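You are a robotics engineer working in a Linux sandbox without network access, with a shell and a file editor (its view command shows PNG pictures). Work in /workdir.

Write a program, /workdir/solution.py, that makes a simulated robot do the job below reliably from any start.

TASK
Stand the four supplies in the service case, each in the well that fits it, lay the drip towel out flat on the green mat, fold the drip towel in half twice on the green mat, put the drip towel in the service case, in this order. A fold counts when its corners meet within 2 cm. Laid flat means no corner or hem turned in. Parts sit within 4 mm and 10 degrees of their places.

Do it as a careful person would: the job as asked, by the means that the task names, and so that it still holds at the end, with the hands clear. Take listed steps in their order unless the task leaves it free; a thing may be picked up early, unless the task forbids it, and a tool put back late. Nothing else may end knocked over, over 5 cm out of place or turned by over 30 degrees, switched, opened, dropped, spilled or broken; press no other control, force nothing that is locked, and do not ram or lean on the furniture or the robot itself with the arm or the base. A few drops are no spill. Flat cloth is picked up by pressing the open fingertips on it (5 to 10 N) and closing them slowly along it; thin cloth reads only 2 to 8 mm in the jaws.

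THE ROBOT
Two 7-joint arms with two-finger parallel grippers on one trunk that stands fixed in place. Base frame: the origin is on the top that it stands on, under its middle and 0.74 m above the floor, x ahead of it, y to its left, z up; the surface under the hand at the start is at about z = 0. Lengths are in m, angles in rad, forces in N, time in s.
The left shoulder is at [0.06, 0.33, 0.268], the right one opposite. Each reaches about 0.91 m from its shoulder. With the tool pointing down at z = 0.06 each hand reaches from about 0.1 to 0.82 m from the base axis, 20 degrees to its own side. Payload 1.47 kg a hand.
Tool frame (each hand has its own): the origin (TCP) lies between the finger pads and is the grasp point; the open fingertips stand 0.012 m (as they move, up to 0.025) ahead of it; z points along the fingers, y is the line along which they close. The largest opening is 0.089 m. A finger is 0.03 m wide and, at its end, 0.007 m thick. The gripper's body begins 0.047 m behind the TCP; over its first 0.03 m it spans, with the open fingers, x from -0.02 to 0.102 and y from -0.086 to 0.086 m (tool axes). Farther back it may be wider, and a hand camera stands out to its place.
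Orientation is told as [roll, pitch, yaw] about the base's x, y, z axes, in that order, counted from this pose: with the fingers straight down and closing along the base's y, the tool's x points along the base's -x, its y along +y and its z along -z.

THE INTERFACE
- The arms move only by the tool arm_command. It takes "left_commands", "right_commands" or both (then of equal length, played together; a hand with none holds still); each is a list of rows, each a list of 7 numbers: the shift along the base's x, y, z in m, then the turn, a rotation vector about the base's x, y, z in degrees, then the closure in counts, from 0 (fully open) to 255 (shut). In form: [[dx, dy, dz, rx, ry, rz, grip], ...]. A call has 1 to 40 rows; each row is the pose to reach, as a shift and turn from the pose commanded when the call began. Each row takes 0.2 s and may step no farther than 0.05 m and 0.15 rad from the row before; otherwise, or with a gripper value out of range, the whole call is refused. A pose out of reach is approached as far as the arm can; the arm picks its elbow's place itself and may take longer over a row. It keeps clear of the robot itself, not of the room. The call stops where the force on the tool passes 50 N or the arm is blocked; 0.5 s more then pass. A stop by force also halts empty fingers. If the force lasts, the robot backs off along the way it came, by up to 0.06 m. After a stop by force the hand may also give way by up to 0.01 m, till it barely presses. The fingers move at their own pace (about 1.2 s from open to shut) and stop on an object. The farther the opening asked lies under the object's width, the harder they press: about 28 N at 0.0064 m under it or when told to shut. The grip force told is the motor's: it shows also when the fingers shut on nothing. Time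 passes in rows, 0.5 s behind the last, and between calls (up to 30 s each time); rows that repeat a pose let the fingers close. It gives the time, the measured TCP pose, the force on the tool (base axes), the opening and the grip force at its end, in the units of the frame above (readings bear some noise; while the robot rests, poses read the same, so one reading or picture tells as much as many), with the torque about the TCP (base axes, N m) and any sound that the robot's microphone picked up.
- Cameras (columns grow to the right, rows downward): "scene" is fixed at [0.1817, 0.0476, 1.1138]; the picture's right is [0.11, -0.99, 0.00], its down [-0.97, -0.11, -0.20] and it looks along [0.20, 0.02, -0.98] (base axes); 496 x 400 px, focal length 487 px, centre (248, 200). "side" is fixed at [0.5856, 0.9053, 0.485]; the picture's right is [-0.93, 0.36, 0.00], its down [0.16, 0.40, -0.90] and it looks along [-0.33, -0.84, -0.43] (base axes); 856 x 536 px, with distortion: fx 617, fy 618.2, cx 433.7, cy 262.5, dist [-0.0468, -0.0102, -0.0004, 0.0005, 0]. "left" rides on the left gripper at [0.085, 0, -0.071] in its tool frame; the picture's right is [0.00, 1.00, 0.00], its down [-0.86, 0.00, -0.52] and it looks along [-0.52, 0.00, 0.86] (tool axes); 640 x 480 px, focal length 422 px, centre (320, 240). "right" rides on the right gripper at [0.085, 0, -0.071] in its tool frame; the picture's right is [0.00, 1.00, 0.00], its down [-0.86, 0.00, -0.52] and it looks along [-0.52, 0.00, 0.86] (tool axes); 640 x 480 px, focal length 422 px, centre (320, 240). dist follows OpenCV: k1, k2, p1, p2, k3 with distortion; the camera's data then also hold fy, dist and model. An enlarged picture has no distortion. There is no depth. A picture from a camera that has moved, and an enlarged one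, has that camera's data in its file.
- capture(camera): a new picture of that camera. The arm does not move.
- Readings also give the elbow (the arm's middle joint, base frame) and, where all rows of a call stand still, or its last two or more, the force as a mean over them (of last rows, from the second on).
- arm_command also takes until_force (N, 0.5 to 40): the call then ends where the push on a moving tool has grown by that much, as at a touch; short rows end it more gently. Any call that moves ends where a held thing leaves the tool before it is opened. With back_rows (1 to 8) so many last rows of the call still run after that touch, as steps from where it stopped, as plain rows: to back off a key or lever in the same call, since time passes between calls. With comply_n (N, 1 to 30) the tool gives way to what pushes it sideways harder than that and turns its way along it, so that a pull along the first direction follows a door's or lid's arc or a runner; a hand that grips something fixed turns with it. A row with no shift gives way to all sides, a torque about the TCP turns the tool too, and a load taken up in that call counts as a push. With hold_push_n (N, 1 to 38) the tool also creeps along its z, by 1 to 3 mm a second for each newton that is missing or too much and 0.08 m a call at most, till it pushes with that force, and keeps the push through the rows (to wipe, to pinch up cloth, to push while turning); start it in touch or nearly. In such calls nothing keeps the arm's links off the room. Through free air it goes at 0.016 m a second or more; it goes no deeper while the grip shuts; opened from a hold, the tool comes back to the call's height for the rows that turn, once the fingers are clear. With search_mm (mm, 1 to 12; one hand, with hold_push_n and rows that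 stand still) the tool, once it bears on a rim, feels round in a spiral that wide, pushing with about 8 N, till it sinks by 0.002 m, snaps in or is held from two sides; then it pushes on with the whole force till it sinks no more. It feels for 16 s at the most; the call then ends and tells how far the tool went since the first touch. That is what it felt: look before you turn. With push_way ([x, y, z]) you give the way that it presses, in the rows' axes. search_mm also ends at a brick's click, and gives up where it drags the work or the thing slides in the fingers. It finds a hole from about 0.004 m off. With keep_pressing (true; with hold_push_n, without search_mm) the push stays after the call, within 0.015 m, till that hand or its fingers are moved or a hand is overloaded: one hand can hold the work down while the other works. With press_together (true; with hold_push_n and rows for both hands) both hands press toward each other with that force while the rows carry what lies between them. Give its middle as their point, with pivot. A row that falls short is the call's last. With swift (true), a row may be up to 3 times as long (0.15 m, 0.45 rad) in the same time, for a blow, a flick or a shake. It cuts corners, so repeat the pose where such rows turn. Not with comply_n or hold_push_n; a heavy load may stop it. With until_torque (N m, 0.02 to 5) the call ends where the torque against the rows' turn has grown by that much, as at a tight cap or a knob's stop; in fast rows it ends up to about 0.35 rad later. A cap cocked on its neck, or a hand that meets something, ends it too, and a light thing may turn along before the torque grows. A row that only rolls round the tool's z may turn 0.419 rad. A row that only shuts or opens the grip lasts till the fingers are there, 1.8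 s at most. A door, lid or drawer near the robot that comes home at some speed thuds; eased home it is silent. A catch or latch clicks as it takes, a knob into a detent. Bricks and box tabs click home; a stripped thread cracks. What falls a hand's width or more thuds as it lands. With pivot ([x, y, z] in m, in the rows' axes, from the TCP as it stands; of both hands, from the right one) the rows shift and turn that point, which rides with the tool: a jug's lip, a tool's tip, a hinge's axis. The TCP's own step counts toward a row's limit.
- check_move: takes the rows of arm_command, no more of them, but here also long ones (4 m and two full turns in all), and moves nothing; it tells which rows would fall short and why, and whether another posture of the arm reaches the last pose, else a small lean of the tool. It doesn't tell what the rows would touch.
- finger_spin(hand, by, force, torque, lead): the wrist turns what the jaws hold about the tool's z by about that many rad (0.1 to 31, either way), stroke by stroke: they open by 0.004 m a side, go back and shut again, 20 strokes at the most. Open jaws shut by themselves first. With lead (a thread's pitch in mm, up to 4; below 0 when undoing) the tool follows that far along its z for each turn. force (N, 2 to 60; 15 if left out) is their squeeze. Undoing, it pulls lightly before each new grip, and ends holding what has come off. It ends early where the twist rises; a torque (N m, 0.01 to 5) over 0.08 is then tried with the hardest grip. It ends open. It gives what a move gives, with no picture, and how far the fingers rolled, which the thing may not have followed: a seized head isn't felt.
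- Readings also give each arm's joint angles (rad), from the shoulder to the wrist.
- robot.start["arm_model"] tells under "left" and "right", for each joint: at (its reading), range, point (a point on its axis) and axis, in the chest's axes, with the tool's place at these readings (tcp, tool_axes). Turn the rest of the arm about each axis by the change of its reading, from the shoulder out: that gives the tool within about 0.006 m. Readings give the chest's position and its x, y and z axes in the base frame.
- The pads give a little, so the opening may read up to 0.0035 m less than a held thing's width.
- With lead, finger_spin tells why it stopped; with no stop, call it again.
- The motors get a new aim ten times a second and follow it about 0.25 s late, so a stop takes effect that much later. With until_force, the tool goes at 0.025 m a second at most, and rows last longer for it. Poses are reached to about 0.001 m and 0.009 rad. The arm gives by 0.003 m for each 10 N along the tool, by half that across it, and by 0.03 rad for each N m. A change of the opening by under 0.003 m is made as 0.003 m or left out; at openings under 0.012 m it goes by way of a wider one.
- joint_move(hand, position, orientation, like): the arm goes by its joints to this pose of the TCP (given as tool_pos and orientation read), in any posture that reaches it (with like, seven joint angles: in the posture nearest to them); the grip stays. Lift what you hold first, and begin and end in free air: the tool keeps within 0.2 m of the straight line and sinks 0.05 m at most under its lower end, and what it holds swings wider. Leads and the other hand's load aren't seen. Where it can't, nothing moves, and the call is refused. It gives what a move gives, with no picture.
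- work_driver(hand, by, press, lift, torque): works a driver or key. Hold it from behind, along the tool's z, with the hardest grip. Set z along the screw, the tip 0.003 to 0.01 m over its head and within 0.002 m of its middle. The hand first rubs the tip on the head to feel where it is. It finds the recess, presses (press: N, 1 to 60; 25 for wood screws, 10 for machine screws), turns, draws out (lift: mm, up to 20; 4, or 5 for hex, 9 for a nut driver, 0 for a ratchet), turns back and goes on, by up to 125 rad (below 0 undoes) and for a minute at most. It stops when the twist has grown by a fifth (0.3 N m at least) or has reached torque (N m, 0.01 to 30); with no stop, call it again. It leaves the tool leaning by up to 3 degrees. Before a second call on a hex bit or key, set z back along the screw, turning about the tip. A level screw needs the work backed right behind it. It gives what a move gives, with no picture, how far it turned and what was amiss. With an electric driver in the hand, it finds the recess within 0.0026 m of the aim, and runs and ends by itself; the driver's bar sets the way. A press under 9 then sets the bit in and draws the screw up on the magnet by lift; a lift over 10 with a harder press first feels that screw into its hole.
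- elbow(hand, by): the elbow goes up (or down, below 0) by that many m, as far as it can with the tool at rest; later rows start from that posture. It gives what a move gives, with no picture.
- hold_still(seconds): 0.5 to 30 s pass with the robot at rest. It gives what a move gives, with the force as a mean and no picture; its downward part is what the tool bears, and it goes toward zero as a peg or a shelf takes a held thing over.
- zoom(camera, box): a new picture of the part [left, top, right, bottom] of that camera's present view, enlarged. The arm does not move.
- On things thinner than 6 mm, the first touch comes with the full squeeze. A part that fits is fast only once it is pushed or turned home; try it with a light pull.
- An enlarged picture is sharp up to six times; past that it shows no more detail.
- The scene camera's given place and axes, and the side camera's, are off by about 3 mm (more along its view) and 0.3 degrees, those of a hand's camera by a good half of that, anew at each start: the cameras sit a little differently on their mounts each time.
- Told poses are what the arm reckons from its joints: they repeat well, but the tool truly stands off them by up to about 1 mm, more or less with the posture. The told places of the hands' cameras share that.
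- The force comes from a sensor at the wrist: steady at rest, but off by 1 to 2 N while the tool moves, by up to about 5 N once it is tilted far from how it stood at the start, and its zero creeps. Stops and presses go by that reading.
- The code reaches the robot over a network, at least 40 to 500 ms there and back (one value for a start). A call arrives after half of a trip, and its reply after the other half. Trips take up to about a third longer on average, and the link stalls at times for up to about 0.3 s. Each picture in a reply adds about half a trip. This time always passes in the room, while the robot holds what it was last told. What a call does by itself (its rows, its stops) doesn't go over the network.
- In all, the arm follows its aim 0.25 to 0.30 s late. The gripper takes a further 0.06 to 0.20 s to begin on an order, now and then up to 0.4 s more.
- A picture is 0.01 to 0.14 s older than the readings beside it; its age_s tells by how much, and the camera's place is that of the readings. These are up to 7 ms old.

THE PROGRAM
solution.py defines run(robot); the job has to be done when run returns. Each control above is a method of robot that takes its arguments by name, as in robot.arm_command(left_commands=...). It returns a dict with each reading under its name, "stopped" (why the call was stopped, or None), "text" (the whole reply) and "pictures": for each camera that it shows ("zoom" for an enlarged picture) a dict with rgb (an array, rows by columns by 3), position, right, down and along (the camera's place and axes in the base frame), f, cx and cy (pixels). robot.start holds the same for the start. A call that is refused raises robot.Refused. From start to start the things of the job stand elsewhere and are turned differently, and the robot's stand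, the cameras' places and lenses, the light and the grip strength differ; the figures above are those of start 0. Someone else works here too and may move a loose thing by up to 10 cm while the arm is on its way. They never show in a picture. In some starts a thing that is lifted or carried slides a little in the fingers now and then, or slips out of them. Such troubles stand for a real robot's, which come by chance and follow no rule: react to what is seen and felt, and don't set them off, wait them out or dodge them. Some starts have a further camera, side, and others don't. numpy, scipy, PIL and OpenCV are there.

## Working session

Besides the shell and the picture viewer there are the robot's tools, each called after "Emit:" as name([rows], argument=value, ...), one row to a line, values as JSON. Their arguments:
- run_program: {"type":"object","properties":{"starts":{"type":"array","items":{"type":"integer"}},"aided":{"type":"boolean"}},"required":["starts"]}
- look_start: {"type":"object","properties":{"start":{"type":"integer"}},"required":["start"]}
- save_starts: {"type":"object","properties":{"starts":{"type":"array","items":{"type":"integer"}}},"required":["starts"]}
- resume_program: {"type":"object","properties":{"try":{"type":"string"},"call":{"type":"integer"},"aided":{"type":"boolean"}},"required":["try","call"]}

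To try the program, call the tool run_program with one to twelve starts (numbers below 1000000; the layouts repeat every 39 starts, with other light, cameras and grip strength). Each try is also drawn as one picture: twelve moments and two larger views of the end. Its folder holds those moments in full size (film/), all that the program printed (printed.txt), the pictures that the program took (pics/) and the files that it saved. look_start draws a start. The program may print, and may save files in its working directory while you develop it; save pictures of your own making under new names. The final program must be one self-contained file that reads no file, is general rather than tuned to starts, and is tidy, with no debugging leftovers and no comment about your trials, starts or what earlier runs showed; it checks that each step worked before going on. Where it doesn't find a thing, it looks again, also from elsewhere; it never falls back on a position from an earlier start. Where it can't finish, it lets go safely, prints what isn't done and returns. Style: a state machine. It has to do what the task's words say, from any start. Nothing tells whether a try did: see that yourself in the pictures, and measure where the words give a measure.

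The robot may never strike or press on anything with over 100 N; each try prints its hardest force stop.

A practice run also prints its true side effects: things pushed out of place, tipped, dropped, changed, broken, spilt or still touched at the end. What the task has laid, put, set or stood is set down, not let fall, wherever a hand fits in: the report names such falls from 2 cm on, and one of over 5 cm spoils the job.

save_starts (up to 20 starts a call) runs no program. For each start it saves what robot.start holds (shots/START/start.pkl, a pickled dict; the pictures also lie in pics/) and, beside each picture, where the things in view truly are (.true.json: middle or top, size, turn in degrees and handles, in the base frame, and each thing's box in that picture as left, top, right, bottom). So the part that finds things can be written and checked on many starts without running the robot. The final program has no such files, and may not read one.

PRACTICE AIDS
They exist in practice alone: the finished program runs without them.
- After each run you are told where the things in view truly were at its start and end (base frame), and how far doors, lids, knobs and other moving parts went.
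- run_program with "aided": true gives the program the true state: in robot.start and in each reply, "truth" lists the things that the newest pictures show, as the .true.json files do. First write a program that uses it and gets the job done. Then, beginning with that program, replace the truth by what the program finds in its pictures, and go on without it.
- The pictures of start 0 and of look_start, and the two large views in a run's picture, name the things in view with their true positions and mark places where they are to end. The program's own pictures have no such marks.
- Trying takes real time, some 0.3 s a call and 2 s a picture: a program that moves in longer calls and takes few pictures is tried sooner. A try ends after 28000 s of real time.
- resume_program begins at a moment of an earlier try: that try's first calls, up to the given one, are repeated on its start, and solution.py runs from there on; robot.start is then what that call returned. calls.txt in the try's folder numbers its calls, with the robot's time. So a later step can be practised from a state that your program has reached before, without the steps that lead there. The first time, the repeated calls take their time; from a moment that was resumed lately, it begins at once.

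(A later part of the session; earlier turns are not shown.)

Emit:
run_program(starts=[856153,181302,70974,390472,351946,324273,217321,169979,903810,735965,150072,793640], aided=true)

```text
start 856153: the program ran to its end; ended at 1128 s after 442 calls; force stops 0; side effects: none; picture: runs/042_start856153/film.png
truly, at the start (base frame, m): service case middle [0.286, 0.319, 0.015], turned 169.0 degrees; inhibitor bottle middle [0.535, 0.356, 0.04], turned 87.0 degrees; dye dropper middle [0.537, 0.408, 0.036], turned 87.0 degrees; test strip tub middle [0.529, 0.243, 0.032], turned 87.0 degrees; power bridge middle [0.532, 0.3, 0.024], turned 137.0 degrees; drip towel middle [0.395, -0.3, 0.019], its own corners [[0.466, -0.309, 0.001], [0.393, -0.231, 0.001], [0.311, -0.224, 0.001], [0.313, -0.426, 0.001]], 28% lying open; green mat top [0.37, 0.015, 0.0], turned -90.0 degrees; service case top [0.282, 0.295, 0.004], turned 169.0 degrees; brown supply tray middle [0.533, 0.328, 0.005], turned 87.0 degrees; fan nut middle [0.446, 0.52, 0.012], turned -90.0 degrees; fan nut middle [0.404, 0.52, 0.012], turned -90.0 degrees; fan nut middle [0.488, 0.52, 0.012], turned -90.0 degrees; fan nut middle [0.362, 0.52, 0.012], turned -90.0 degrees; fan hub middle [0.298, 0.52, 0.014], turned 90.0 degrees; radiator fan middle [0.345, 0.635, 0.013], turned 94.0 degrees
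truly, at the end (base frame, m): service case middle [0.286, 0.319, 0.015], turned 169.0 degrees; inhibitor bottle middle [0.377, 0.404, 0.04], turned 76.0 degrees; dye dropper middle [0.335, 0.413, 0.036], turned 106.0 degrees; test strip tub middle [0.295, 0.42, 0.032], turned 80.0 degrees; power bridge middle [0.242, 0.43, 0.024], turned 169.0 degrees; drip towel middle [0.477, 0.003, 0.004], its own corners [[0.54, -0.081, 0.001], [0.548, -0.072, 0.002], [0.548, -0.074, 0.004], [0.544, -0.076, 0.005]], 26% lying open; green mat top [0.37, 0.015, 0.0], turned -90.0 degrees; service case top [0.282, 0.295, 0.004], turned 169.0 degrees; brown supply tray middle [0.533, 0.328, 0.005], turned 87.0 degrees
Not done: lay the towel flat; fold it once; fold it again; put it in the case. Last setback: the fingers did not catch all layers cleanly.

start 181302: the program ran to its end; ended at 751 s after 345 calls; force stops 0; side effects: none; picture: runs/042_start181302/film.png
truly, at the start (base frame, m): service case middle [0.39, 0.356, 0.015], turned 177.0 degrees; inhibitor bottle middle [0.576, 0.363, 0.04], turned 90.0 degrees; dye dropper middle [0.577, 0.415, 0.036], turned 90.0 degrees; test strip tub middle [0.576, 0.25, 0.032], turned 90.0 degrees; power bridge middle [0.576, 0.307, 0.024], turned 140.0 degrees; drip towel middle [0.397, -0.322, 0.018], its own corners [[0.465, -0.344, 0.001], [0.418, -0.247, 0.001], [0.349, -0.234, 0.001], [0.291, -0.44, 0.001]], 28% lying open; green mat top [0.37, 0.015, 0.0], turned -90.0 degrees; service case top [0.389, 0.332, 0.004], turned 177.0 degrees; brown supply tray middle [0.576, 0.335, 0.005], turned 90.0 degrees; fan nut middle [0.404, 0.52, 0.012], turned -90.0 degrees; fan nut middle [0.446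, 0.52, 0.012], turned -90.0 degrees; fan nut middle [0.362, 0.52, 0.012], turned -90.0 degrees; fan nut middle [0.488, 0.52, 0.012], turned -90.0 degrees; fan hub middle [0.298, 0.52, 0.014], turned 90.0 degrees
truly, at the end (base frame, m): service case middle [0.39, 0.356, 0.015], turned 177.0 degrees; inhibitor bottle middle [0.467, 0.452, 0.04], turned 87.0 degrees; dye dropper middle [0.424, 0.455, 0.036], turned 86.0 degrees; test strip tub middle [0.384, 0.457, 0.032], turned 87.0 degrees; power bridge middle [0.332, 0.46, 0.024], turned 177.0 degrees; drip towel middle [0.388, 0.343, 0.008], its own corners [[0.456, 0.263, 0.005], [0.456, 0.272, 0.011], [0.455, 0.257, 0.01], [0.454, 0.26, 0.005]], 26% lying open; green mat top [0.37, 0.015, 0.0], turned -90.0 degrees; service case top [0.388, 0.332, 0.004], turned 177.0 degrees; fan nut middle [0.446, 0.52, 0.012], turned -90.0 degrees; fan nut middle [0.404, 0.52, 0.012], turned -90.0 degrees; fan nut middle [0.488, 0.52, 0.012], turned -90.0 degrees; fan nut middle [0.362, 0.52, 0.012], turned -90.0 degrees; brown supply tray middle [0.576, 0.335, 0.005], turned 90.0 degrees; fan hub middle [0.298, 0.52, 0.014], turned 90.0 degrees; drain valve middle [0.31, -0.69, 0.024], turned -90.0 degrees; radiator fan middle [0.345, 0.635, 0.013], turned 94.0 degrees
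Done: the supplies stand in their wells and the folded towel lies in the case.

start 70974: the program ran to its end; ended at 1054 s after 450 calls; force stops 0; side effects: none; picture: runs/042_start70974/film.png
truly, at the start (base frame, m): service case middle [0.285, 0.353, 0.015], turned 167.0 degrees; inhibitor bottle middle [0.518, 0.399, 0.04], turned 87.0 degrees; dye dropper middle [0.521, 0.451, 0.036], turned 87.0 degrees; test strip tub middle [0.512, 0.286, 0.032], turned 87.0 degrees; power bridge middle [0.515, 0.343, 0.024], turned 137.0 degrees; drip towel middle [0.405, -0.246, 0.021], its own corners [[0.475, -0.264, 0.001], [0.436, -0.166, 0.001], [0.379, -0.161, 0.003], [0.292, -0.346, 0.001]], 26% lying open; green mat top [0.37, 0.065, 0.0], turned -90.0 degrees; service case top [0.28, 0.329, 0.004], turned 167.0 degrees; brown supply tray middle [0.516, 0.371, 0.005], turned 87.0 degrees; fan nut middle [0.404, 0.57, 0.012], turned -90.0 degrees; fan nut middle [0.446, 0.57, 0.012], turned -90.0 degrees; fan nut middle [0.362, 0.57, 0.012], turned -90.0 degrees; fan nut middle [0.488, 0.57, 0.012], turned -90.0 degrees; fan hub middle [0.298, 0.57, 0.014], turned 90.0 degrees; radiator fan middle [0.345, 0.685, 0.013], turned 94.0 degrees; finger guard middle [0.51, 0.695, 0.008], turned 95.0 degrees
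truly, at the end (base frame, m): service case middle [0.286, 0.355, 0.015], turned 167.0 degrees; inhibitor bottle middle [0.379, 0.436, 0.04], turned 75.0 degrees; dye dropper middle [0.339, 0.447, 0.036], turned 73.0 degrees; test strip tub middle [0.299, 0.455, 0.032], turned 167.0 degrees; power bridge middle [0.247, 0.467, 0.024], turned -13.0 degrees; drip towel middle [0.281, 0.341, 0.008], its own corners [[0.193, 0.28, 0.007], [0.195, 0.283, 0.005], [0.185, 0.302, 0.009], [0.193, 0.282, 0.008]], 27% lying open; green mat top [0.37, 0.065, 0.0], turned -90.0 degrees; service case top [0.281, 0.331, 0.004], turned 167.0 degrees; brown supply tray middle [0.516, 0.371, 0.005], turned 87.0 degrees
Not done: lay the towel flat; fold it once; fold it again; put it in the case. Last setback: neither hand reaches the towel.

start 390472: the program ran to its end; ended at 908 s after 370 calls; force stops 1, the hardest at 54 N; side effects: none; picture: runs/042_start390472/film.png
truly, at the start (base frame, m): service case middle [0.332, 0.338, 0.015], turned -152.0 degrees; inhibitor bottle middle [0.541, 0.366, 0.04], turned 95.0 degrees; dye dropper middle [0.536, 0.418, 0.036], turned 95.0 degrees; test strip tub middle [0.55, 0.253, 0.032], turned 95.0 degrees; power bridge middle [0.545, 0.31, 0.024], turned 145.0 degrees; drip towel middle [0.405, -0.298, 0.02], its own corners [[0.458, -0.345, 0.001], [0.438, -0.245, 0.001], [0.395, -0.196, 0.001], [0.272, -0.372, 0.001]], 27% lying open; green mat top [0.37, 0.015, 0.0], turned -90.0 degrees; service case top [0.343, 0.316, 0.004], turned -152.0 degrees; radiator fan middle [0.345, 0.635, 0.013], turned 94.0 degrees; fan hub middle [0.298, 0.52, 0.014], turned 90.0 degrees; fan nut middle [0.362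, 0.52, 0.012], turned -90.0 degrees; fan nut middle [0.404, 0.52, 0.012], turned -90.0 degrees; fan nut middle [0.446, 0.52, 0.012], turned -90.0 degrees; finger guard middle [0.51, 0.645, 0.008], turned 95.0 degrees; leaflet middle [0.101, 0.885, 0.133], turned 90.0 degrees; long radiator middle [0.355, 0.885, 0.037], turned 90.0 degrees
truly, at the end (base frame, m): service case middle [0.329, 0.336, 0.015], turned -152.0 degrees; inhibitor bottle middle [0.347, 0.46, 0.04], turned 92.0 degrees; dye dropper middle [0.308, 0.439, 0.036], turned 93.0 degrees; test strip tub middle [0.273, 0.419, 0.032], turned 118.0 degrees; power bridge middle [0.226, 0.394, 0.024], turned -152.0 degrees; drip towel middle [0.475, -0.044, 0.006], its own corners [[0.564, 0.014, 0.001], [0.528, 0.017, 0.001], [0.539, 0.045, 0.001], [0.575, 0.004, 0.001]], 29% lying open; green mat top [0.37, 0.015, 0.0], turned -90.0 degrees; service case top [0.34, 0.315, 0.004], turned -152.0 degrees; brown supply tray middle [0.543, 0.338, 0.005], turned 95.0 degrees
Not done: lay the towel flat; fold it once; fold it again; put it in the case. Last setback: the fingers did not catch both layers cleanly.

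start 351946: the program ran to its end; ended at 532 s after 239 calls; force stops 0; side effects: none; picture: runs/042_start351946/film.png
truly, at the start (base frame, m): service case middle [0.318, 0.259, 0.015], turned -147.0 degrees; inhibitor bottle middle [0.539, 0.3, 0.04], turned 101.0 degrees; dye dropper middle [0.53, 0.351, 0.036], turned 101.0 degrees; test strip tub middle [0.561, 0.189, 0.032], turned 101.0 degrees; power bridge middle [0.55, 0.245, 0.024], turned 151.0 degrees; drip towel middle [0.429, -0.354, 0.019], its own corners [[0.495, -0.382, 0.001], [0.456, -0.285, 0.001], [0.413, -0.263, 0.001], [0.318, -0.468, 0.002]], 30% lying open; green mat top [0.37, -0.035, 0.0], turned -90.0 degrees; service case top [0.331, 0.238, 0.004], turned -147.0 degrees; brown supply tray middle [0.545, 0.272, 0.005], turned 101.0 degrees; fan nut middle [0.446, 0.47, 0.012], turned -90.0 degrees; fan nut middle [0.488, 0.47, 0.012], turned -90.0 degrees; fan nut middle [0.404, 0.47, 0.012], turned -90.0 degrees; fan nut middle [0.362, 0.47, 0.012], turned -90.0 degrees; fan hub middle [0.298, 0.47, 0.014], turned 90.0 degrees
truly, at the end (base frame, m): service case middle [0.318, 0.259, 0.015], turned -147.0 degrees; inhibitor bottle middle [0.324, 0.384, 0.04], turned 73.0 degrees; dye dropper middle [0.288, 0.36, 0.036], turned 104.0 degrees; test strip tub middle [0.255, 0.339, 0.032], turned -147.0 degrees; power bridge middle [0.209, 0.309, 0.024], turned 33.0 degrees; drip towel middle [0.313, 0.247, 0.008], its own corners [[0.276, 0.149, 0.01], [0.282, 0.151, 0.005], [0.284, 0.143, 0.007], [0.286, 0.144, 0.008]], 27% lying open; green mat top [0.37, -0.035, 0.0], turned -90.0 degrees; service case top [0.332, 0.238, 0.004], turned -147.0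 degrees; fan nut middle [0.362, 0.47, 0.012], turned -90.0 degrees; fan nut middle [0.404, 0.47, 0.012], turned -90.0 degrees; fan hub middle [0.298, 0.47, 0.014], turned 90.0 degrees; brown supply tray middle [0.545, 0.272, 0.005], turned 101.0 degrees; fan nut middle [0.446, 0.47, 0.012], turned -90.0 degrees; fan nut middle [0.488, 0.47, 0.012], turned -90.0 degrees; drain valve middle [0.31, -0.74, 0.024], turned -90.0 degrees; radiator fan middle [0.345, 0.585, 0.013], turned 94.0 degrees
Done: the supplies stand in their wells and the folded towel lies in the case.

start 324273: the program ran to its end; ended at 1171 s after 463 calls; force stops 0; side effects: none; picture: runs/042_start324273/film.png
truly, at the start (base frame, m): service case middle [0.302, 0.322, 0.015], turned -155.0 degrees; inhibitor bottle middle [0.574, 0.401, 0.04], turned 89.0 degrees; dye dropper middle [0.575, 0.453, 0.036], turned 89.0 degrees; test strip tub middle [0.572, 0.288, 0.032], turned 89.0 degrees; power bridge middle [0.573, 0.345, 0.024], turned 139.0 degrees; drip towel middle [0.402, -0.304, 0.019], its own corners [[0.472, -0.329, 0.001], [0.425, -0.236, 0.001], [0.375, -0.215, 0.002], [0.297, -0.418, 0.002]], 30% lying open; green mat top [0.37, 0.015, 0.0], turned -90.0 degrees; service case top [0.312, 0.3, 0.004], turned -155.0 degrees; radiator fan middle [0.345, 0.635, 0.013], turned 94.0 degrees; fan hub middle [0.298, 0.52, 0.014], turned 90.0 degrees; fan nut middle [0.362, 0.52, 0.012], turned -90.0 degrees; fan nut middle [0.404, 0.52, 0.012], turned -90.0 degrees; fan nut middle [0.446, 0.52, 0.012], turned -90.0 degrees; leaflet middle [0.101, 0.885, 0.133], turned 90.0 degrees; long radiator middle [0.355, 0.885, 0.037], turned 90.0 degrees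; finger guard middle [0.51, 0.645, 0.008], turned 95.0 degrees
truly, at the end (base frame, m): service case middle [0.302, 0.322, 0.015], turned -155.0 degrees; inhibitor bottle middle [0.325, 0.445, 0.04], turned 114.0 degrees; dye dropper middle [0.286, 0.427, 0.036], turned 84.0 degrees; test strip tub middle [0.25, 0.41, 0.032], turned -155.0 degrees; power bridge middle [0.201, 0.386, 0.024], turned -154.0 degrees; drip towel middle [0.303, 0.308, 0.008], its own corners [[0.4, 0.282, 0.017], [0.398, 0.263, 0.005], [0.401, 0.262, 0.007], [0.396, 0.26, 0.014]], 27% lying open; green mat top [0.37, 0.015, 0.0], turned -90.0 degrees; service case top [0.313, 0.3, 0.004], turned -155.0 degrees; fan nut middle [0.362, 0.52, 0.012], turned -90.0 degrees; fan nut middle [0.404, 0.52, 0.012], turned -90.0 degrees; fan nut middle [0.446, 0.52, 0.012], turned -90.0 degrees; fan hub middle [0.298, 0.52, 0.014], turned 90.0 degrees; fan nut middle [0.488, 0.52, 0.012], turned -90.0 degrees; radiator fan middle [0.345, 0.635, 0.013], turned 94.0 degrees; brown supply tray middle [0.573, 0.373, 0.005], turned 89.0 degrees; finger guard middle [0.51, 0.645, 0.008], turned 95.0 degrees
Not done: lay the towel flat; fold it once; fold it again; put it in the case. Last setback: neither hand reaches the towel.

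start 217321: the program ran to its end; ended at 867 s after 380 calls; force stops 0; side effects: none; picture: runs/042_start217321/film.png
truly, at the start (base frame, m): service case middle [0.306, 0.233, 0.015], turned -42.0 degrees; inhibitor bottle middle [0.517, 0.286, 0.04], turned 92.0 degrees; dye dropper middle [0.515, 0.338, 0.036], turned 92.0 degrees; test strip tub middle [0.522, 0.173, 0.032], turned 92.0 degrees; power bridge middle [0.52, 0.23, 0.024], turned 142.0 degrees; drip towel middle [0.485, -0.406, 0.02], its own corners [[0.554, -0.45, 0.001], [0.522, -0.35, 0.001], [0.476, -0.312, 0.001], [0.343, -0.461, 0.001]], 24% lying open; green mat top [0.37, -0.085, 0.0], turned -90.0 degrees; service case top [0.322, 0.251, 0.004], turned -42.0 degrees; brown supply tray middle [0.518, 0.258, 0.005], turned 92.0 degrees; fan nut middle [0.404, 0.42, 0.012], turned -90.0 degrees; fan nut middle [0.446, 0.42, 0.012], turned -90.0 degrees; fan nut middle [0.362, 0.42, 0.012], turned -90.0 degrees; fan nut middle [0.488, 0.42, 0.012], turned -90.0 degrees; fan hub middle [0.298, 0.42, 0.014], turned 90.0 degrees
truly, at the end (base frame, m): service case middle [0.303, 0.233, 0.015], turned -42.0 degrees; inhibitor bottle middle [0.182, 0.207, 0.04], turned 81.0 degrees; dye dropper middle [0.213, 0.179, 0.036], turned 51.0 degrees; test strip tub middle [0.245, 0.152, 0.032], turned 48.0 degrees; power bridge middle [0.284, 0.116, 0.024], turned 138.0 degrees; drip towel middle [0.319, -0.215, 0.012], its own corners [[0.44, -0.259, 0.001], [0.35, -0.1, 0.011], [0.354, -0.118, 0.001], [0.452, -0.243, 0.002]], 34% lying open; green mat top [0.37, -0.085, 0.0], turned -90.0 degrees; service case top [0.319, 0.252, 0.004], turned -42.0 degrees
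Not done: lay the towel flat; fold it once; fold it again; put it in the case. Last setback: no attempt was good enough.

start 169979: the program ran to its end; ended at 887 s after 385 calls; force stops 0; side effects: none; picture: runs/042_start169979/film.png
truly, at the start (base frame, m): service case middle [0.305, 0.227, 0.015], turned 133.0 degrees; inhibitor bottle middle [0.534, 0.261, 0.04], turned 88.0 degrees; dye dropper middle [0.536, 0.313, 0.036], turned 88.0 degrees; test strip tub middle [0.53, 0.149, 0.032], turned 88.0 degrees; power bridge middle [0.532, 0.205, 0.024], turned 138.0 degrees; drip towel middle [0.435, -0.405, 0.02], its own corners [[0.496, -0.429, 0.001], [0.452, -0.32, 0.001], [0.409, -0.314, 0.001], [0.347, -0.517, 0.002]], 25% lying open; green mat top [0.37, -0.085, 0.0], turned -90.0 degrees; service case top [0.287, 0.21, 0.004], turned 133.0 degrees; brown supply tray middle [0.533, 0.233, 0.005], turned 88.0 degrees; fan nut middle [0.404, 0.42, 0.012], turned -90.0 degrees; fan nut middle [0.446, 0.42, 0.012], turned -90.0 degrees; fan nut middle [0.362, 0.42, 0.012], turned -90.0 degrees; fan nut middle [0.488, 0.42, 0.012], turned -90.0 degrees; fan hub middle [0.298, 0.42, 0.014], turned 90.0 degrees; radiator fan middle [0.345, 0.535, 0.013], turned 94.0 degrees
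truly, at the end (base frame, m): service case middle [0.305, 0.227, 0.015], turned 133.0 degrees; inhibitor bottle middle [0.429, 0.243, 0.04], turned 101.0 degrees; dye dropper middle [0.399, 0.275, 0.036], turned 102.0 degrees; test strip tub middle [0.371, 0.305, 0.032], turned 43.0 degrees; power bridge middle [0.335, 0.342, 0.024], turned 133.0 degrees; drip towel middle [0.281, -0.168, 0.004], its own corners [[0.38, -0.204, 0.004], [0.373, -0.207, 0.001], [0.373, -0.217, 0.009], [0.385, -0.19, 0.012]], 27% lying open; green mat top [0.37, -0.085, 0.0], turned -90.0 degrees; service case top [0.287, 0.21, 0.004], turned 133.0 degrees; brown supply tray middle [0.533, 0.233, 0.005], turned 88.0 degrees
Not done: lay the towel flat; fold it once; fold it again; put it in the case. Last setback: no attempt was good enough.

start 903810: the program ran to its end; ended at 571 s after 228 calls; force stops 0; side effects: none; picture: runs/042_start903810/film.png
truly, at the start (base frame, m): service case middle [0.309, 0.315, 0.015], turned 140.0 degrees; inhibitor bottle middle [0.549, 0.369, 0.04], turned 79.0 degrees; dye dropper middle [0.558, 0.42, 0.036], turned 79.0 degrees; test strip tub middle [0.528, 0.258, 0.032], turned 79.0 degrees; power bridge middle [0.538, 0.314, 0.024], turned 129.0 degrees; drip towel middle [0.404, -0.268, 0.02], its own corners [[0.466, -0.295, 0.001], [0.425, -0.191, 0.001], [0.36, -0.182, 0.001], [0.304, -0.391, 0.001]], 27% lying open; green mat top [0.37, 0.015, 0.0], turned -90.0 degrees; service case top [0.293, 0.296, 0.004], turned 140.0 degrees; brown supply tray middle [0.543, 0.341, 0.005], turned 79.0 degrees; fan nut middle [0.404, 0.52, 0.012], turned -90.0 degrees; fan nut middle [0.446, 0.52, 0.012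], turned -90.0 degrees; fan nut middle [0.362, 0.52, 0.012], turned -90.0 degrees; fan nut middle [0.488, 0.52, 0.012], turned -90.0 degrees; fan hub middle [0.298, 0.52, 0.014], turned 90.0 degrees
truly, at the end (base frame, m): service case middle [0.31, 0.316, 0.015], turned 140.0 degrees; inhibitor bottle middle [0.43, 0.347, 0.04], turned 69.0 degrees; dye dropper middle [0.399, 0.373, 0.036], turned 68.0 degrees; test strip tub middle [0.366, 0.4, 0.032], turned 49.0 degrees; power bridge middle [0.325, 0.434, 0.024], turned 139.0 degrees; drip towel middle [0.279, 0.298, 0.008], its own corners [[0.271, 0.193, 0.005], [0.282, 0.193, 0.007], [0.281, 0.189, 0.01], [0.272, 0.197, 0.01]], 26% lying open; green mat top [0.37, 0.015, 0.0], turned -90.0 degrees; service case top [0.294, 0.298, 0.004], turned 140.0 degrees; fan hub middle [0.298, 0.52, 0.014], turned 90.0 degrees; fan nut middle [0.362, 0.52, 0.012], turned -90.0 degrees; fan nut middle [0.404, 0.52, 0.012], turned -90.0 degrees; fan nut middle [0.446, 0.52, 0.012], turned -90.0 degrees; brown supply tray middle [0.543, 0.341, 0.005], turned 79.0 degrees; fan nut middle [0.488, 0.52, 0.012], turned -90.0 degrees; drain valve middle [0.31, -0.69, 0.024], turned -90.0 degrees; heat sensor middle [0.31, -0.73, 0.02], turned -90.0 degrees
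Done: the supplies stand in their wells and the folded towel lies in the case.

start 735965: the program ran to its end; ended at 1065 s after 476 calls; force stops 0; side effects: none; picture: runs/042_start735965/film.png
truly, at the start (base frame, m): service case middle [0.317, 0.314, 0.015], turned -115.0 degrees; inhibitor bottle middle [0.551, 0.398, 0.04], turned 90.0 degrees; dye dropper middle [0.55, 0.45, 0.036], turned 90.0 degrees; test strip tub middle [0.551, 0.285, 0.032], turned 90.0 degrees; power bridge middle [0.551, 0.342, 0.024], turned 140.0 degrees; drip towel middle [0.42, -0.264, 0.022], its own corners [[0.466, -0.321, 0.001], [0.45, -0.213, 0.001], [0.408, -0.166, 0.001], [0.313, -0.337, 0.019]], 24% lying open; green mat top [0.37, 0.015, 0.0], turned -90.0 degrees; service case top [0.339, 0.304, 0.004], turned -115.0 degrees; brown supply tray middle [0.551, 0.37, 0.005], turned 90.0 degrees; fan nut middle [0.404, 0.52, 0.012], turned -90.0 degrees; fan nut middle [0.446, 0.52, 0.012], turned -90.0 degrees; fan nut middle [0.362, 0.52, 0.012], turned -90.0 degrees; fan nut middle [0.488, 0.52, 0.012], turned -90.0 degrees; fan hub middle [0.298, 0.52, 0.014], turned 90.0 degrees; radiator fan middle [0.345, 0.635, 0.013], turned 94.0 degrees; finger guard middle [0.51, 0.645, 0.008], turned 95.0 degrees
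truly, at the end (base frame, m): service case middle [0.317, 0.314, 0.015], turned -115.0 degrees; inhibitor bottle middle [0.256, 0.423, 0.04], turned 95.0 degrees; dye dropper middle [0.239, 0.384, 0.036], turned 96.0 degrees; test strip tub middle [0.221, 0.347, 0.032], turned 66.0 degrees; power bridge middle [0.199, 0.298, 0.024], turned 65.0 degrees; drip towel middle [0.374, -0.009, 0.003], its own corners [[0.24, -0.165, 0.019], [0.218, 0.142, 0.01], [0.527, 0.15, 0.002], [0.52, -0.146, 0.001]], 91% lying open; green mat top [0.37, 0.015, 0.0], turned -90.0 degrees; service case top [0.339, 0.304, 0.004], turned -115.0 degrees
Not done: lay the towel flat; fold it once; fold it again; put it in the case. Last setback: the right arm cannot go there.

start 150072: the program ran to its end; ended at 520 s after 231 calls; force stops 0; side effects: none; picture: runs/042_start150072/film.png
truly, at the start (base frame, m): service case middle [0.318, 0.353, 0.015], turned -75.0 degrees; inhibitor bottle middle [0.541, 0.398, 0.04], turned 104.0 degrees; dye dropper middle [0.529, 0.448, 0.036], turned 104.0 degrees; test strip tub middle [0.568, 0.288, 0.032], turned 104.0 degrees; power bridge middle [0.555, 0.343, 0.024], turned 154.0 degrees; drip towel middle [0.413, -0.248, 0.019], its own corners [[0.484, -0.247, 0.001], [0.403, -0.164, 0.001], [0.355, -0.176, 0.001], [0.382, -0.396, 0.002]], 29% lying open; green mat top [0.37, 0.015, 0.0], turned -90.0 degrees; service case top [0.342, 0.359, 0.004], turned -75.0 degrees; brown supply tray middle [0.548, 0.371, 0.005], turned 104.0 degrees; fan nut middle [0.404, 0.52, 0.012], turned -90.0 degrees; fan nut middle [0.362, 0.52, 0.012], turned -90.0 degrees; fan nut middle [0.446, 0.52, 0.012], turned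 -90.0 degrees; fan nut middle [0.488, 0.52, 0.012], turned -90.0 degrees; fan hub middle [0.298, 0.52, 0.014], turned 90.0 degrees
truly, at the end (base frame, m): service case middle [0.318, 0.353, 0.015], turned -75.0 degrees; inhibitor bottle middle [0.203, 0.399, 0.04], turned 119.0 degrees; dye dropper middle [0.213, 0.357, 0.036], turned 89.0 degrees; test strip tub middle [0.224, 0.317, 0.032], turned 15.0 degrees; power bridge middle [0.237, 0.266, 0.024], turned 105.0 degrees; drip towel middle [0.322, 0.368, 0.008], its own corners [[0.258, 0.285, 0.018], [0.259, 0.286, 0.013], [0.258, 0.285, 0.012], [0.257, 0.289, 0.009]], 26% lying open; green mat top [0.37, 0.015, 0.0], turned -90.0 degrees; service case top [0.342, 0.359, 0.004], turned -75.0 degrees; fan nut middle [0.362, 0.52, 0.012], turned -90.0 degrees; fan nut middle [0.404, 0.52, 0.012], turned -90.0 degrees; fan hub middle [0.298, 0.52, 0.014], turned 90.0 degrees; fan nut middle [0.446, 0.52, 0.012], turned -90.0 degrees; fan nut middle [0.488, 0.52, 0.012], turned -90.0 degrees; brown supply tray middle [0.548, 0.371, 0.005], turned 104.0 degrees; radiator fan middle [0.345, 0.635, 0.013], turned 94.0 degrees; drain valve middle [0.31, -0.69, 0.024], turned -90.0 degrees
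Done: the supplies stand in their wells and the folded towel lies in the case.

start 793640: the program ran to its end; ended at 937 s after 409 calls; force stops 0; side effects: none; picture: runs/042_start793640/film.png
truly, at the start (base frame, m): service case middle [0.321, 0.397, 0.015], turned -76.0 degrees; inhibitor bottle middle [0.555, 0.446, 0.04], turned 87.0 degrees; dye dropper middle [0.558, 0.497, 0.036], turned 87.0 degrees; test strip tub middle [0.549, 0.333, 0.032], turned 87.0 degrees; power bridge middle [0.552, 0.39, 0.024], turned 137.0 degrees; drip towel middle [0.409, -0.232, 0.021], its own corners [[0.478, -0.25, 0.001], [0.421, -0.154, 0.001], [0.356, -0.141, 0.001], [0.325, -0.353, 0.003]], 29% lying open; green mat top [0.37, 0.065, 0.0], turned -90.0 degrees; service case top [0.345, 0.403, 0.004], turned -76.0 degrees; radiator fan middle [0.345, 0.685, 0.013], turned 94.0 degrees; fan hub middle [0.298, 0.57, 0.014], turned 90.0 degrees; fan nut middle [0.362, 0.57, 0.012], turned -90.0 degrees; fan nut middle [0.404, 0.57, 0.012], turned -90.0 degrees; leaflet middle [0.101, 0.935, 0.133], turned 90.0 degrees; fan nut middle [0.446, 0.57, 0.012], turned -90.0 degrees; fan nut middle [0.488, 0.57, 0.012], turned -90.0 degrees; finger guard middle [0.51, 0.695, 0.008], turned 95.0 degrees
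truly, at the end (base frame, m): service case middle [0.321, 0.397, 0.015], turned -76.0 degrees; inhibitor bottle middle [0.205, 0.444, 0.04], turned 100.0 degrees; dye dropper middle [0.215, 0.403, 0.036], turned 41.0 degrees; test strip tub middle [0.226, 0.362, 0.032], turned 104.0 degrees; power bridge middle [0.239, 0.312, 0.024], turned 104.0 degrees; drip towel middle [0.382, 0.094, 0.007], its own corners [[0.515, 0.116, 0.006], [0.482, -0.062, 0.001], [0.278, -0.003, 0.003], [0.394, 0.095, 0.017]], 60% lying open; green mat top [0.37, 0.065, 0.0], turned -90.0 degrees; service case top [0.345, 0.403, 0.004], turned -76.0 degrees
Not done: lay the towel flat; fold it once; fold it again; put it in the case. Last setback: the fingers did not catch both layers cleanly.
```

```bash
cd /workdir; python3 dev/sum2.py 042; wc -l src/*.py
```

```text
== 70974 ('1053', '2105') !STAND: stopped in row 2 (left hand): it sank a srch srch Q231 draw S218 [0.31 Tf -102 5.6] spread 0.95 [-0.15 Tf -1 1.7] spread 0.98 fold S4 fold2 w36 w43 b:Q21 c:Q15 Q15 stow w40 Q23 Q23 <neither hand reaches the towel> Q23 <neither hand reaches the towel> Q23 <neither hand reaches the towel> Q23 <neither hand reaches the towel> Q23 <neither hand reaches the towel> Q23 <neither hand reaches the towel> Q23 <neither hand reaches the towel> Q23 <neither hand reaches the towel> Q23 <neither hand reaches the towel> Q23 <neither hand reaches the towel> Q23 <neither hand reaches the towel> Q23 <neither hand reaches the towel> Q23 <neither hand reaches the towel> Q23 <neither hand reaches the towel> Q23 <neither hand reaches the towel> Q23 <neither hand reaches the towel> Q23 <neither hand reaches the towel> Q23 <neither hand reaches the towel> Q23 <neither hand reaches the towel> Q23 <neither hand reaches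 the towel> Q23 <neither hand reaches the towel> Q23 <neither hand reaches the towel> Q23 <neither hand reaches the towel> Q23 <neither hand reaches the towel> Q23 <neither hand reaches the towel> Q23 <neither hand reaches the towel> Q23 <neither hand reaches the towel> Q23 <neither hand reaches the towel> Q23 <neither hand reaches the towel> Q23 <neither hand reaches the towel> Q23 <neither hand reaches the towel> Q23 <neither hand reaches the towel> Q23 <neither hand reaches the towel> Q23 <neither hand reaches the towel> Q23 <neither hand reaches the towel> Q23 <neither hand reaches the towel> Q23 <neither hand reaches the towel> Q23
== 150072 ('519', '1196') Q233 draw S103 draw S160 [3.63 Ff -25 1000.0] [3.84 Ff -37 4.7] spread 0.81 [-0.07 Tf 26 2.4] spread 0.99 fold S6 fold2 w35 w45 b:Q17 c:Q9 Q10 stow w70 Q4
== 169979 ('887', '2333') Q223 draw S119 [2.0 Fn -56 3.6] spread 0.85 [0.32 Tf -51 2.5] spread 0.74 [0.24 Tf 87 1000.0] [0.49 Tf 87 1000.0] [0.5 Tn -93 1000.0] [0.56 Tf 86 6.5] spread 0.95 [0.07 Tf 2 1.8] spread 1.0 fold S5 fold2 w40 w52 b:Q32 c:Q13 Q13 draw Q169 draw S101 [2.64 Ff -34 1000.0] [4.29 Ff 37 4.0] spread S158 [2.11 Tf -2 1.4] spread 0.91 [-0.01 Tf -8 1.6] spread 0.97 fold S5 fold2 w40 w52 b:Q30 c:Q14 Q14 draw Q30
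== 181302 ('751', '2088') Q231 draw Q201 draw S144 [1.48 Ff -56 1.2] spread 0.74 [-0.07 Tf 17 2.1] spread 0.98 [0.41 Tf -89 8.9] spread 0.98 fold S7 fold2 w34 w99 w46 b:Q42 c:Q19 Q19 draw Q175 [4.11 Ff -43 1000.0] draw S172 [0.28 Tn 58 5.2] spread 0.96 fold S7 fold2 w49 w46 b:Q26 c:Q12 Q11 stow w42 Q15
== 217321 ('866', '2391') !STAND: stopped in row 2 (left hand): it sank a srch Q211 draw Q161 [3.41 Ff -27 2.7] spread S121 [0.94 Tf -8 1.8] spread 0.96 fold S8 fold2 w36 w40 b:Q31 c:Q15 Q15 draw Q26 draw S196 [2.08 Ff -29 0.8] spread 0.68 [1.64 Tf -88 1000.0] [1.67 Tf 2 1.7] spread 0.75 [0.48 Tf -5 1.4] spread 0.89 [0.44 Tf -92 1.9] spread 0.97 fold S3 fold2 w40 w48 b:Q28 c:Q16 Q16 draw Q157 draw Q183
== 324273 ('1170', '2317') !STAND: stopped in row 2 (left hand): it sank a srch Q223 draw Q307 draw S150 [1.51 Tf -37 1.9] spread 0.69 [0.4 Tf 93 8.8] spread 0.96 fold S5 fold2 w47 w44 b:Q38 c:Q8 Q8 stow w36 Q22 Q22 <neither hand reaches the towel> Q22 <neither hand reaches the towel> Q22 <neither hand reaches the towel> Q22 <neither hand reaches the towel> Q22 <neither hand reaches the towel> Q22 <neither hand reaches the towel> Q22 [8.15 Ff 78 1000.0] [8.18 Ff 26 1000.0] [8.29 Fn 72 1000.0] [8.38 Ff -102 1000.0] [8.55 Fn -102 1000.0] [8.55 Ff 38 1000.0] [8.67 Ff -113 1000.0] <neither hand reaches the towel> Q22 [8.28 Ff 29 1000.0] [8.42 Ff 81 1000.0] [8.62 Ff -99 1000.0] [8.64 Ff 41 1000.0] [8.65 Fn 76 1000.0] [8.76 Fn -99 1000.0] [8.93 Fn 65 1000.0] [8.94 Ff -110 1000.0] [9.17 Fn -54 1000.0] [9.6 Ff 123 1000.0] <neither hand reaches the towel> Q22 [8.41 Ff 28 1000.0] [8.62 Fn 72 1000.0] [8.72 Ff -108 1000.0] [8.74 Ff 77 1000.0] [9.02 Ff 39 1000.0] [9.16 Fn -103 1000.0] [9.45 Fn -55 1000.0] [9.79 Ff 122 1000.0] <neither hand reaches the towel> Q22 [8.35 Ff 78 1000.0] [8.41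 Ff 24 1000.0] [8.58 Ff -102 1000.0] [8.59 Fn 78 1000.0] [8.61 Ff 35 1000.0] [8.74 Fn 68 1000.0] [8.74 Fn -102 1000.0] [8.88 Ff -12 1000.0] [8.9 Ff -112 1000.0] [8.96 Ff -58 1000.0] <neither hand reaches the towel> Q22 [8.17 Ff 79 1000.0] [8.29 Ff 27 1000.0] [8.44 Ff -96 1000.0] [8.44 Ff 39 1000.0] [8.46 Fn 79 1000.0] [8.55 Fn -101 1000.0] [8.66 Fn 68 1000.0] [8.66 Ff -109 1000.0] [8.7 Ff -63 1000.0] [8.93 Ff -18 1000.0] <neither hand reaches the towel> Q22 [8.1 Ff 27 1000.0] [8.31 Ff 81 1000.0] [8.5 Ff 41 1000.0] [8.57 Fn 73 1000.0] [8.61 Ff -102 1000.0] [8.66 Fn -99 1000.0] [8.88 Ff -112 1000.0] [9.14 Fn -54 1000.0] [9.51 Ff 121 1000.0] <neither hand reaches the towel> Q22 [8.22 Ff 80 1000.0] [8.29 Ff 26 1000.0] [8.45 Ff 37 1000.0] [8.46 Ff -100 1000.0] [8.49 Fn 80 1000.0] [8.58 Fn -100 1000.0] [8.69 Fn 69 1000.0] [8.83 Ff -111 1000.0] [9.22 Fn -53 1000.0] [9.61 Ff 124 1000.0] <neither hand reaches the towel> Q22 [8.42 Ff 24 1000.0] [8.69 Ff 78 1000.0] [8.7 Ff 35 1000.0] [8.84 Ff -12 1000.0] [8.87 Fn 73 1000.0] [8.88 Ff -102 1000.0] [9.08 Fn -102 1000.0] [9.08 Ff -58 1000.0] [9.09 Ff -112 1000.0] [9.25 Fn 62 1000.0] <neither hand reaches the towel> Q22 [8.26 Ff 28 1000.0] [8.49 Ff 74 1000.0] [8.57 Ff -100 1000.0] [8.6 Fn 80 1000.0] [8.73 Ff 40 1000.0] [8.76 Fn 69 1000.0] [8.89 Fn -100 1000.0] [8.91 Ff -111 1000.0] [9.06 Fn -56 1000.0] [9.42 Ff 121 1000.0] <neither hand reaches the towel> Q22 [8.39 Ff 28 1000.0] [8.52 Ff 79 1000.0] [8.74 Fn 69 1000.0] [8.77 Ff 39 1000.0] [8.85 Ff -109 1000.0] [8.89 Fn -101 1000.0] [9.32 Fn -56 1000.0] [9.69 Ff 124 1000.0] <neither hand reaches the towel> Q22 [8.09 Ff 79 1000.0] [8.21 Ff 27 1000.0] [8.42 Ff -101 1000.0] [8.43 Ff 39 1000.0] [8.43 Fn 79 1000.0] [8.47 Fn -101 1000.0] [8.69 Fn 68 1000.0] [8.85 Ff -112 1000.0] [9.11 Fn -57 1000.0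] [9.45 Ff 120 1000.0] <neither hand reaches the towel> Q22 [8.33 Ff 27 1000.0] [8.63 Ff 75 1000.0] [8.65 Ff 38 1000.0] [8.76 Ff -99 1000.0] [8.77 Fn 70 1000.0] [8.97 Ff -110 1000.0] [8.99 Fn -99 1000.0] [9.43 Fn -51 1000.0] [9.84 Ff 122 1000.0] <neither hand reaches the towel> Q22 [8.49 Ff 29 1000.0] [9.08 Ff 75 1000.0] [9.09 Fn 70 1000.0] [9.14 Ff 41 1000.0] [9.23 Ff -110 1000.0] [9.45 Fn -100 1000.0] [9.67 Fn -55 1000.0] [10.03 Ff 120 1000.0] <neither hand reaches the towel> Q22
== 351946 ('531', '1268') <the left arm cannot go there> Q229 draw S154 draw 0.61 [1.6 Tn 71 7.7] spread 0.91 [-0.14 Tf 1 4.2] spread 0.98 fold S6 fold2 w36 w44 b:Q46 c:Q11 Q10 stow w68 Q11
== 390472 ('907', '2298') !STAND: stopped in row 2 (left hand): it sank a srch srch <the inhibitor bottle did not go into its well> Q215 draw Q297 draw S66 [0.98 Tf -85 4.6] spread 0.78 [0.19 Tf 86 8.2] spread 0.98 fold S8 fold2 w49 w109 w112 w112 <the fingers did not catch both layers cleanly> !FOLD_AGAIN: stopped in row 6 (left hand): the force Q265 [2.55 Tf -7 2.2] spread S150 [3.28 Ff -46 4.6] spread Q307 [2.82 Tf -68 5.7] spread 0.88 [0.4 Tf 88 6.9] spread 0.98 fold S4 fold2 w38 w49 b:Q44 c:Q55 Q55
== 735965 ('1064', '2433') <no posture reaches the place> Q196 draw S155 [2.04 Tf -101 6.2] spread 0.74 [0.28 Tf -86 1.6] spread 0.96 [0.42 Tf -8 4.7] spread 0.98 fold S3 fold2 w40 w43 b:Q38 c:Q15 Q15 <the service case is not in view> Q15 <the service case is not in view> Q15 <the service case is not in view> Q15 draw Q187 [4.07 Ff -72 3.1] spread <the towel is not in the fingers> Q207 draw S131 draw <the towel is not in the fingers> S128 [4.8 Fn 65 4.6] spread S122 draw S147 draw <the right arm cannot go there> S147 draw S162 [2.43 Tn 63 2.3] spread 0.9 [0.33 Tf 0 1.9] spread 0.88 [1.02 Tf 88 5.8] spread 0.91
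== 793640 ('937', '2392') <the left arm cannot go there> Q221 draw S183 [2.95 Fn 56 1000.0] [2.95 Tf 44 1.7] spread S137 [0.75 Tf -53 3.3] spread 0.93 [0.38 Tf -4 1.8] spread 0.98 fold S11 fold2 w40 w121 w95 w95 <the fingers did not catch both layers cleanly> !FOLD_AGAIN: stopped in row 7 (right hand): the arm  Q245 draw S8 [1.21 Tn 62 3.0] spread S4 [1.81 Tf 0 2.2] spread S48 [0.2 Tf 7 1.8] spread 0.99 fold S4 fold2 w36 w43 b:Q23 c:Q14 Q13 stow w36 Q28 Q28 draw Q195 [4.08 Ff 78 6.1] spread S152
== 856153 ('1127', '2659') Q211 draw S232 [0.38 Tf -45 4.5] spread 0.95 [-0.01 Tf 1 4.3] spread 0.98 fold S5 fold2 w36 w40 b:Q23 c:Q20 Q19 stow w72 Q10 Q10 <neither hand reaches the towel> Q10 <neither hand reaches the towel> Q10 <neither hand reaches the towel> Q10 <neither hand reaches the towel> Q10 <neither hand reaches the towel> Q10 [7.12 Ff 74 1000.0] [7.37 Fn -75 1000.0] [7.42 Ff 105 1000.0] [7.54 Ff -36 1000.0] [7.55 Ff 62 1000.0] [7.57 Fn -104 1000.0] [7.68 Ff -25 1000.0] <neither hand reaches the towel> Q10 [6.63 Ff 59 1000.0] [7.19 Ff 74 1000.0] [7.24 Ff 48 1000.0] [7.33 Fn -121 1000.0] [7.37 Ff -34 1000.0] [7.6 Ff -23 1000.0] [7.6 Fn -75 1000.0] [7.65 Fn -104 1000.0] [7.65 Ff 105 1000.0] [7.65 Ff 22 1000.0] <neither hand reaches the towel> Q10 [7.01 Ff 73 1000.0] [7.32 Ff -31 1000.0] [7.35 Ff 54 1000.0] [7.39 Ff 62 1000.0] [7.41 Fn -77 1000.0] [7.42 Ff 103 1000.0] [7.5 Fn -107 1000.0] [7.89 Ff 17 1000.0] [8.06 Fn -118 1000.0] [8.11 Ff -45 1000.0] <neither hand reaches the towel> Q10 [6.74 Ff 72 1000.0] [6.92 Ff 59 1000.0] [6.98 Ff -29 1000.0] [7.13 Ff 50 1000.0] [7.2 Fn -76 1000.0] [7.23 Fn -105 1000.0] [7.23 Ff 104 1000.0] [7.41 Fn -117 1000.0] [7.59 Ff -73 1000.0] [7.69 Ff 22 1000.0] <neither hand reaches the towel> Q10 draw S17 [2.39 Tf -76 2.7] spread S10 [0.23 Tf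 -4 1.9] spread S70 [1.28 Tf -5 2.4] spread 0.99 fold S4 fold2 w49 w49 b:Q18 c:Q12 Q12 stow w115 <the fingers did not catch all layers cleanly> Q12
== 903810 ('570', '1226') srch <the dye dropper is no longer there> !STAND: stopped in row 2 (left hand): it sank a srch Q234 draw 0.68 [0.69 Tn -74 5.6] spread 0.94 [-0.07 Tf 1 2.1] spread 0.98 fold S6 fold2 w36 w43 b:Q28 c:Q13 Q13 stow w43 Q12
  127 src/a_geometry.py
  159 src/b_arm.py
  254 src/c_body.py
  287 src/d_vision.py
  174 src/e_models.py
  344 src/f_supplies.py
  501 src/g_towel.py
  168 src/h_job.py
 2014 total
```

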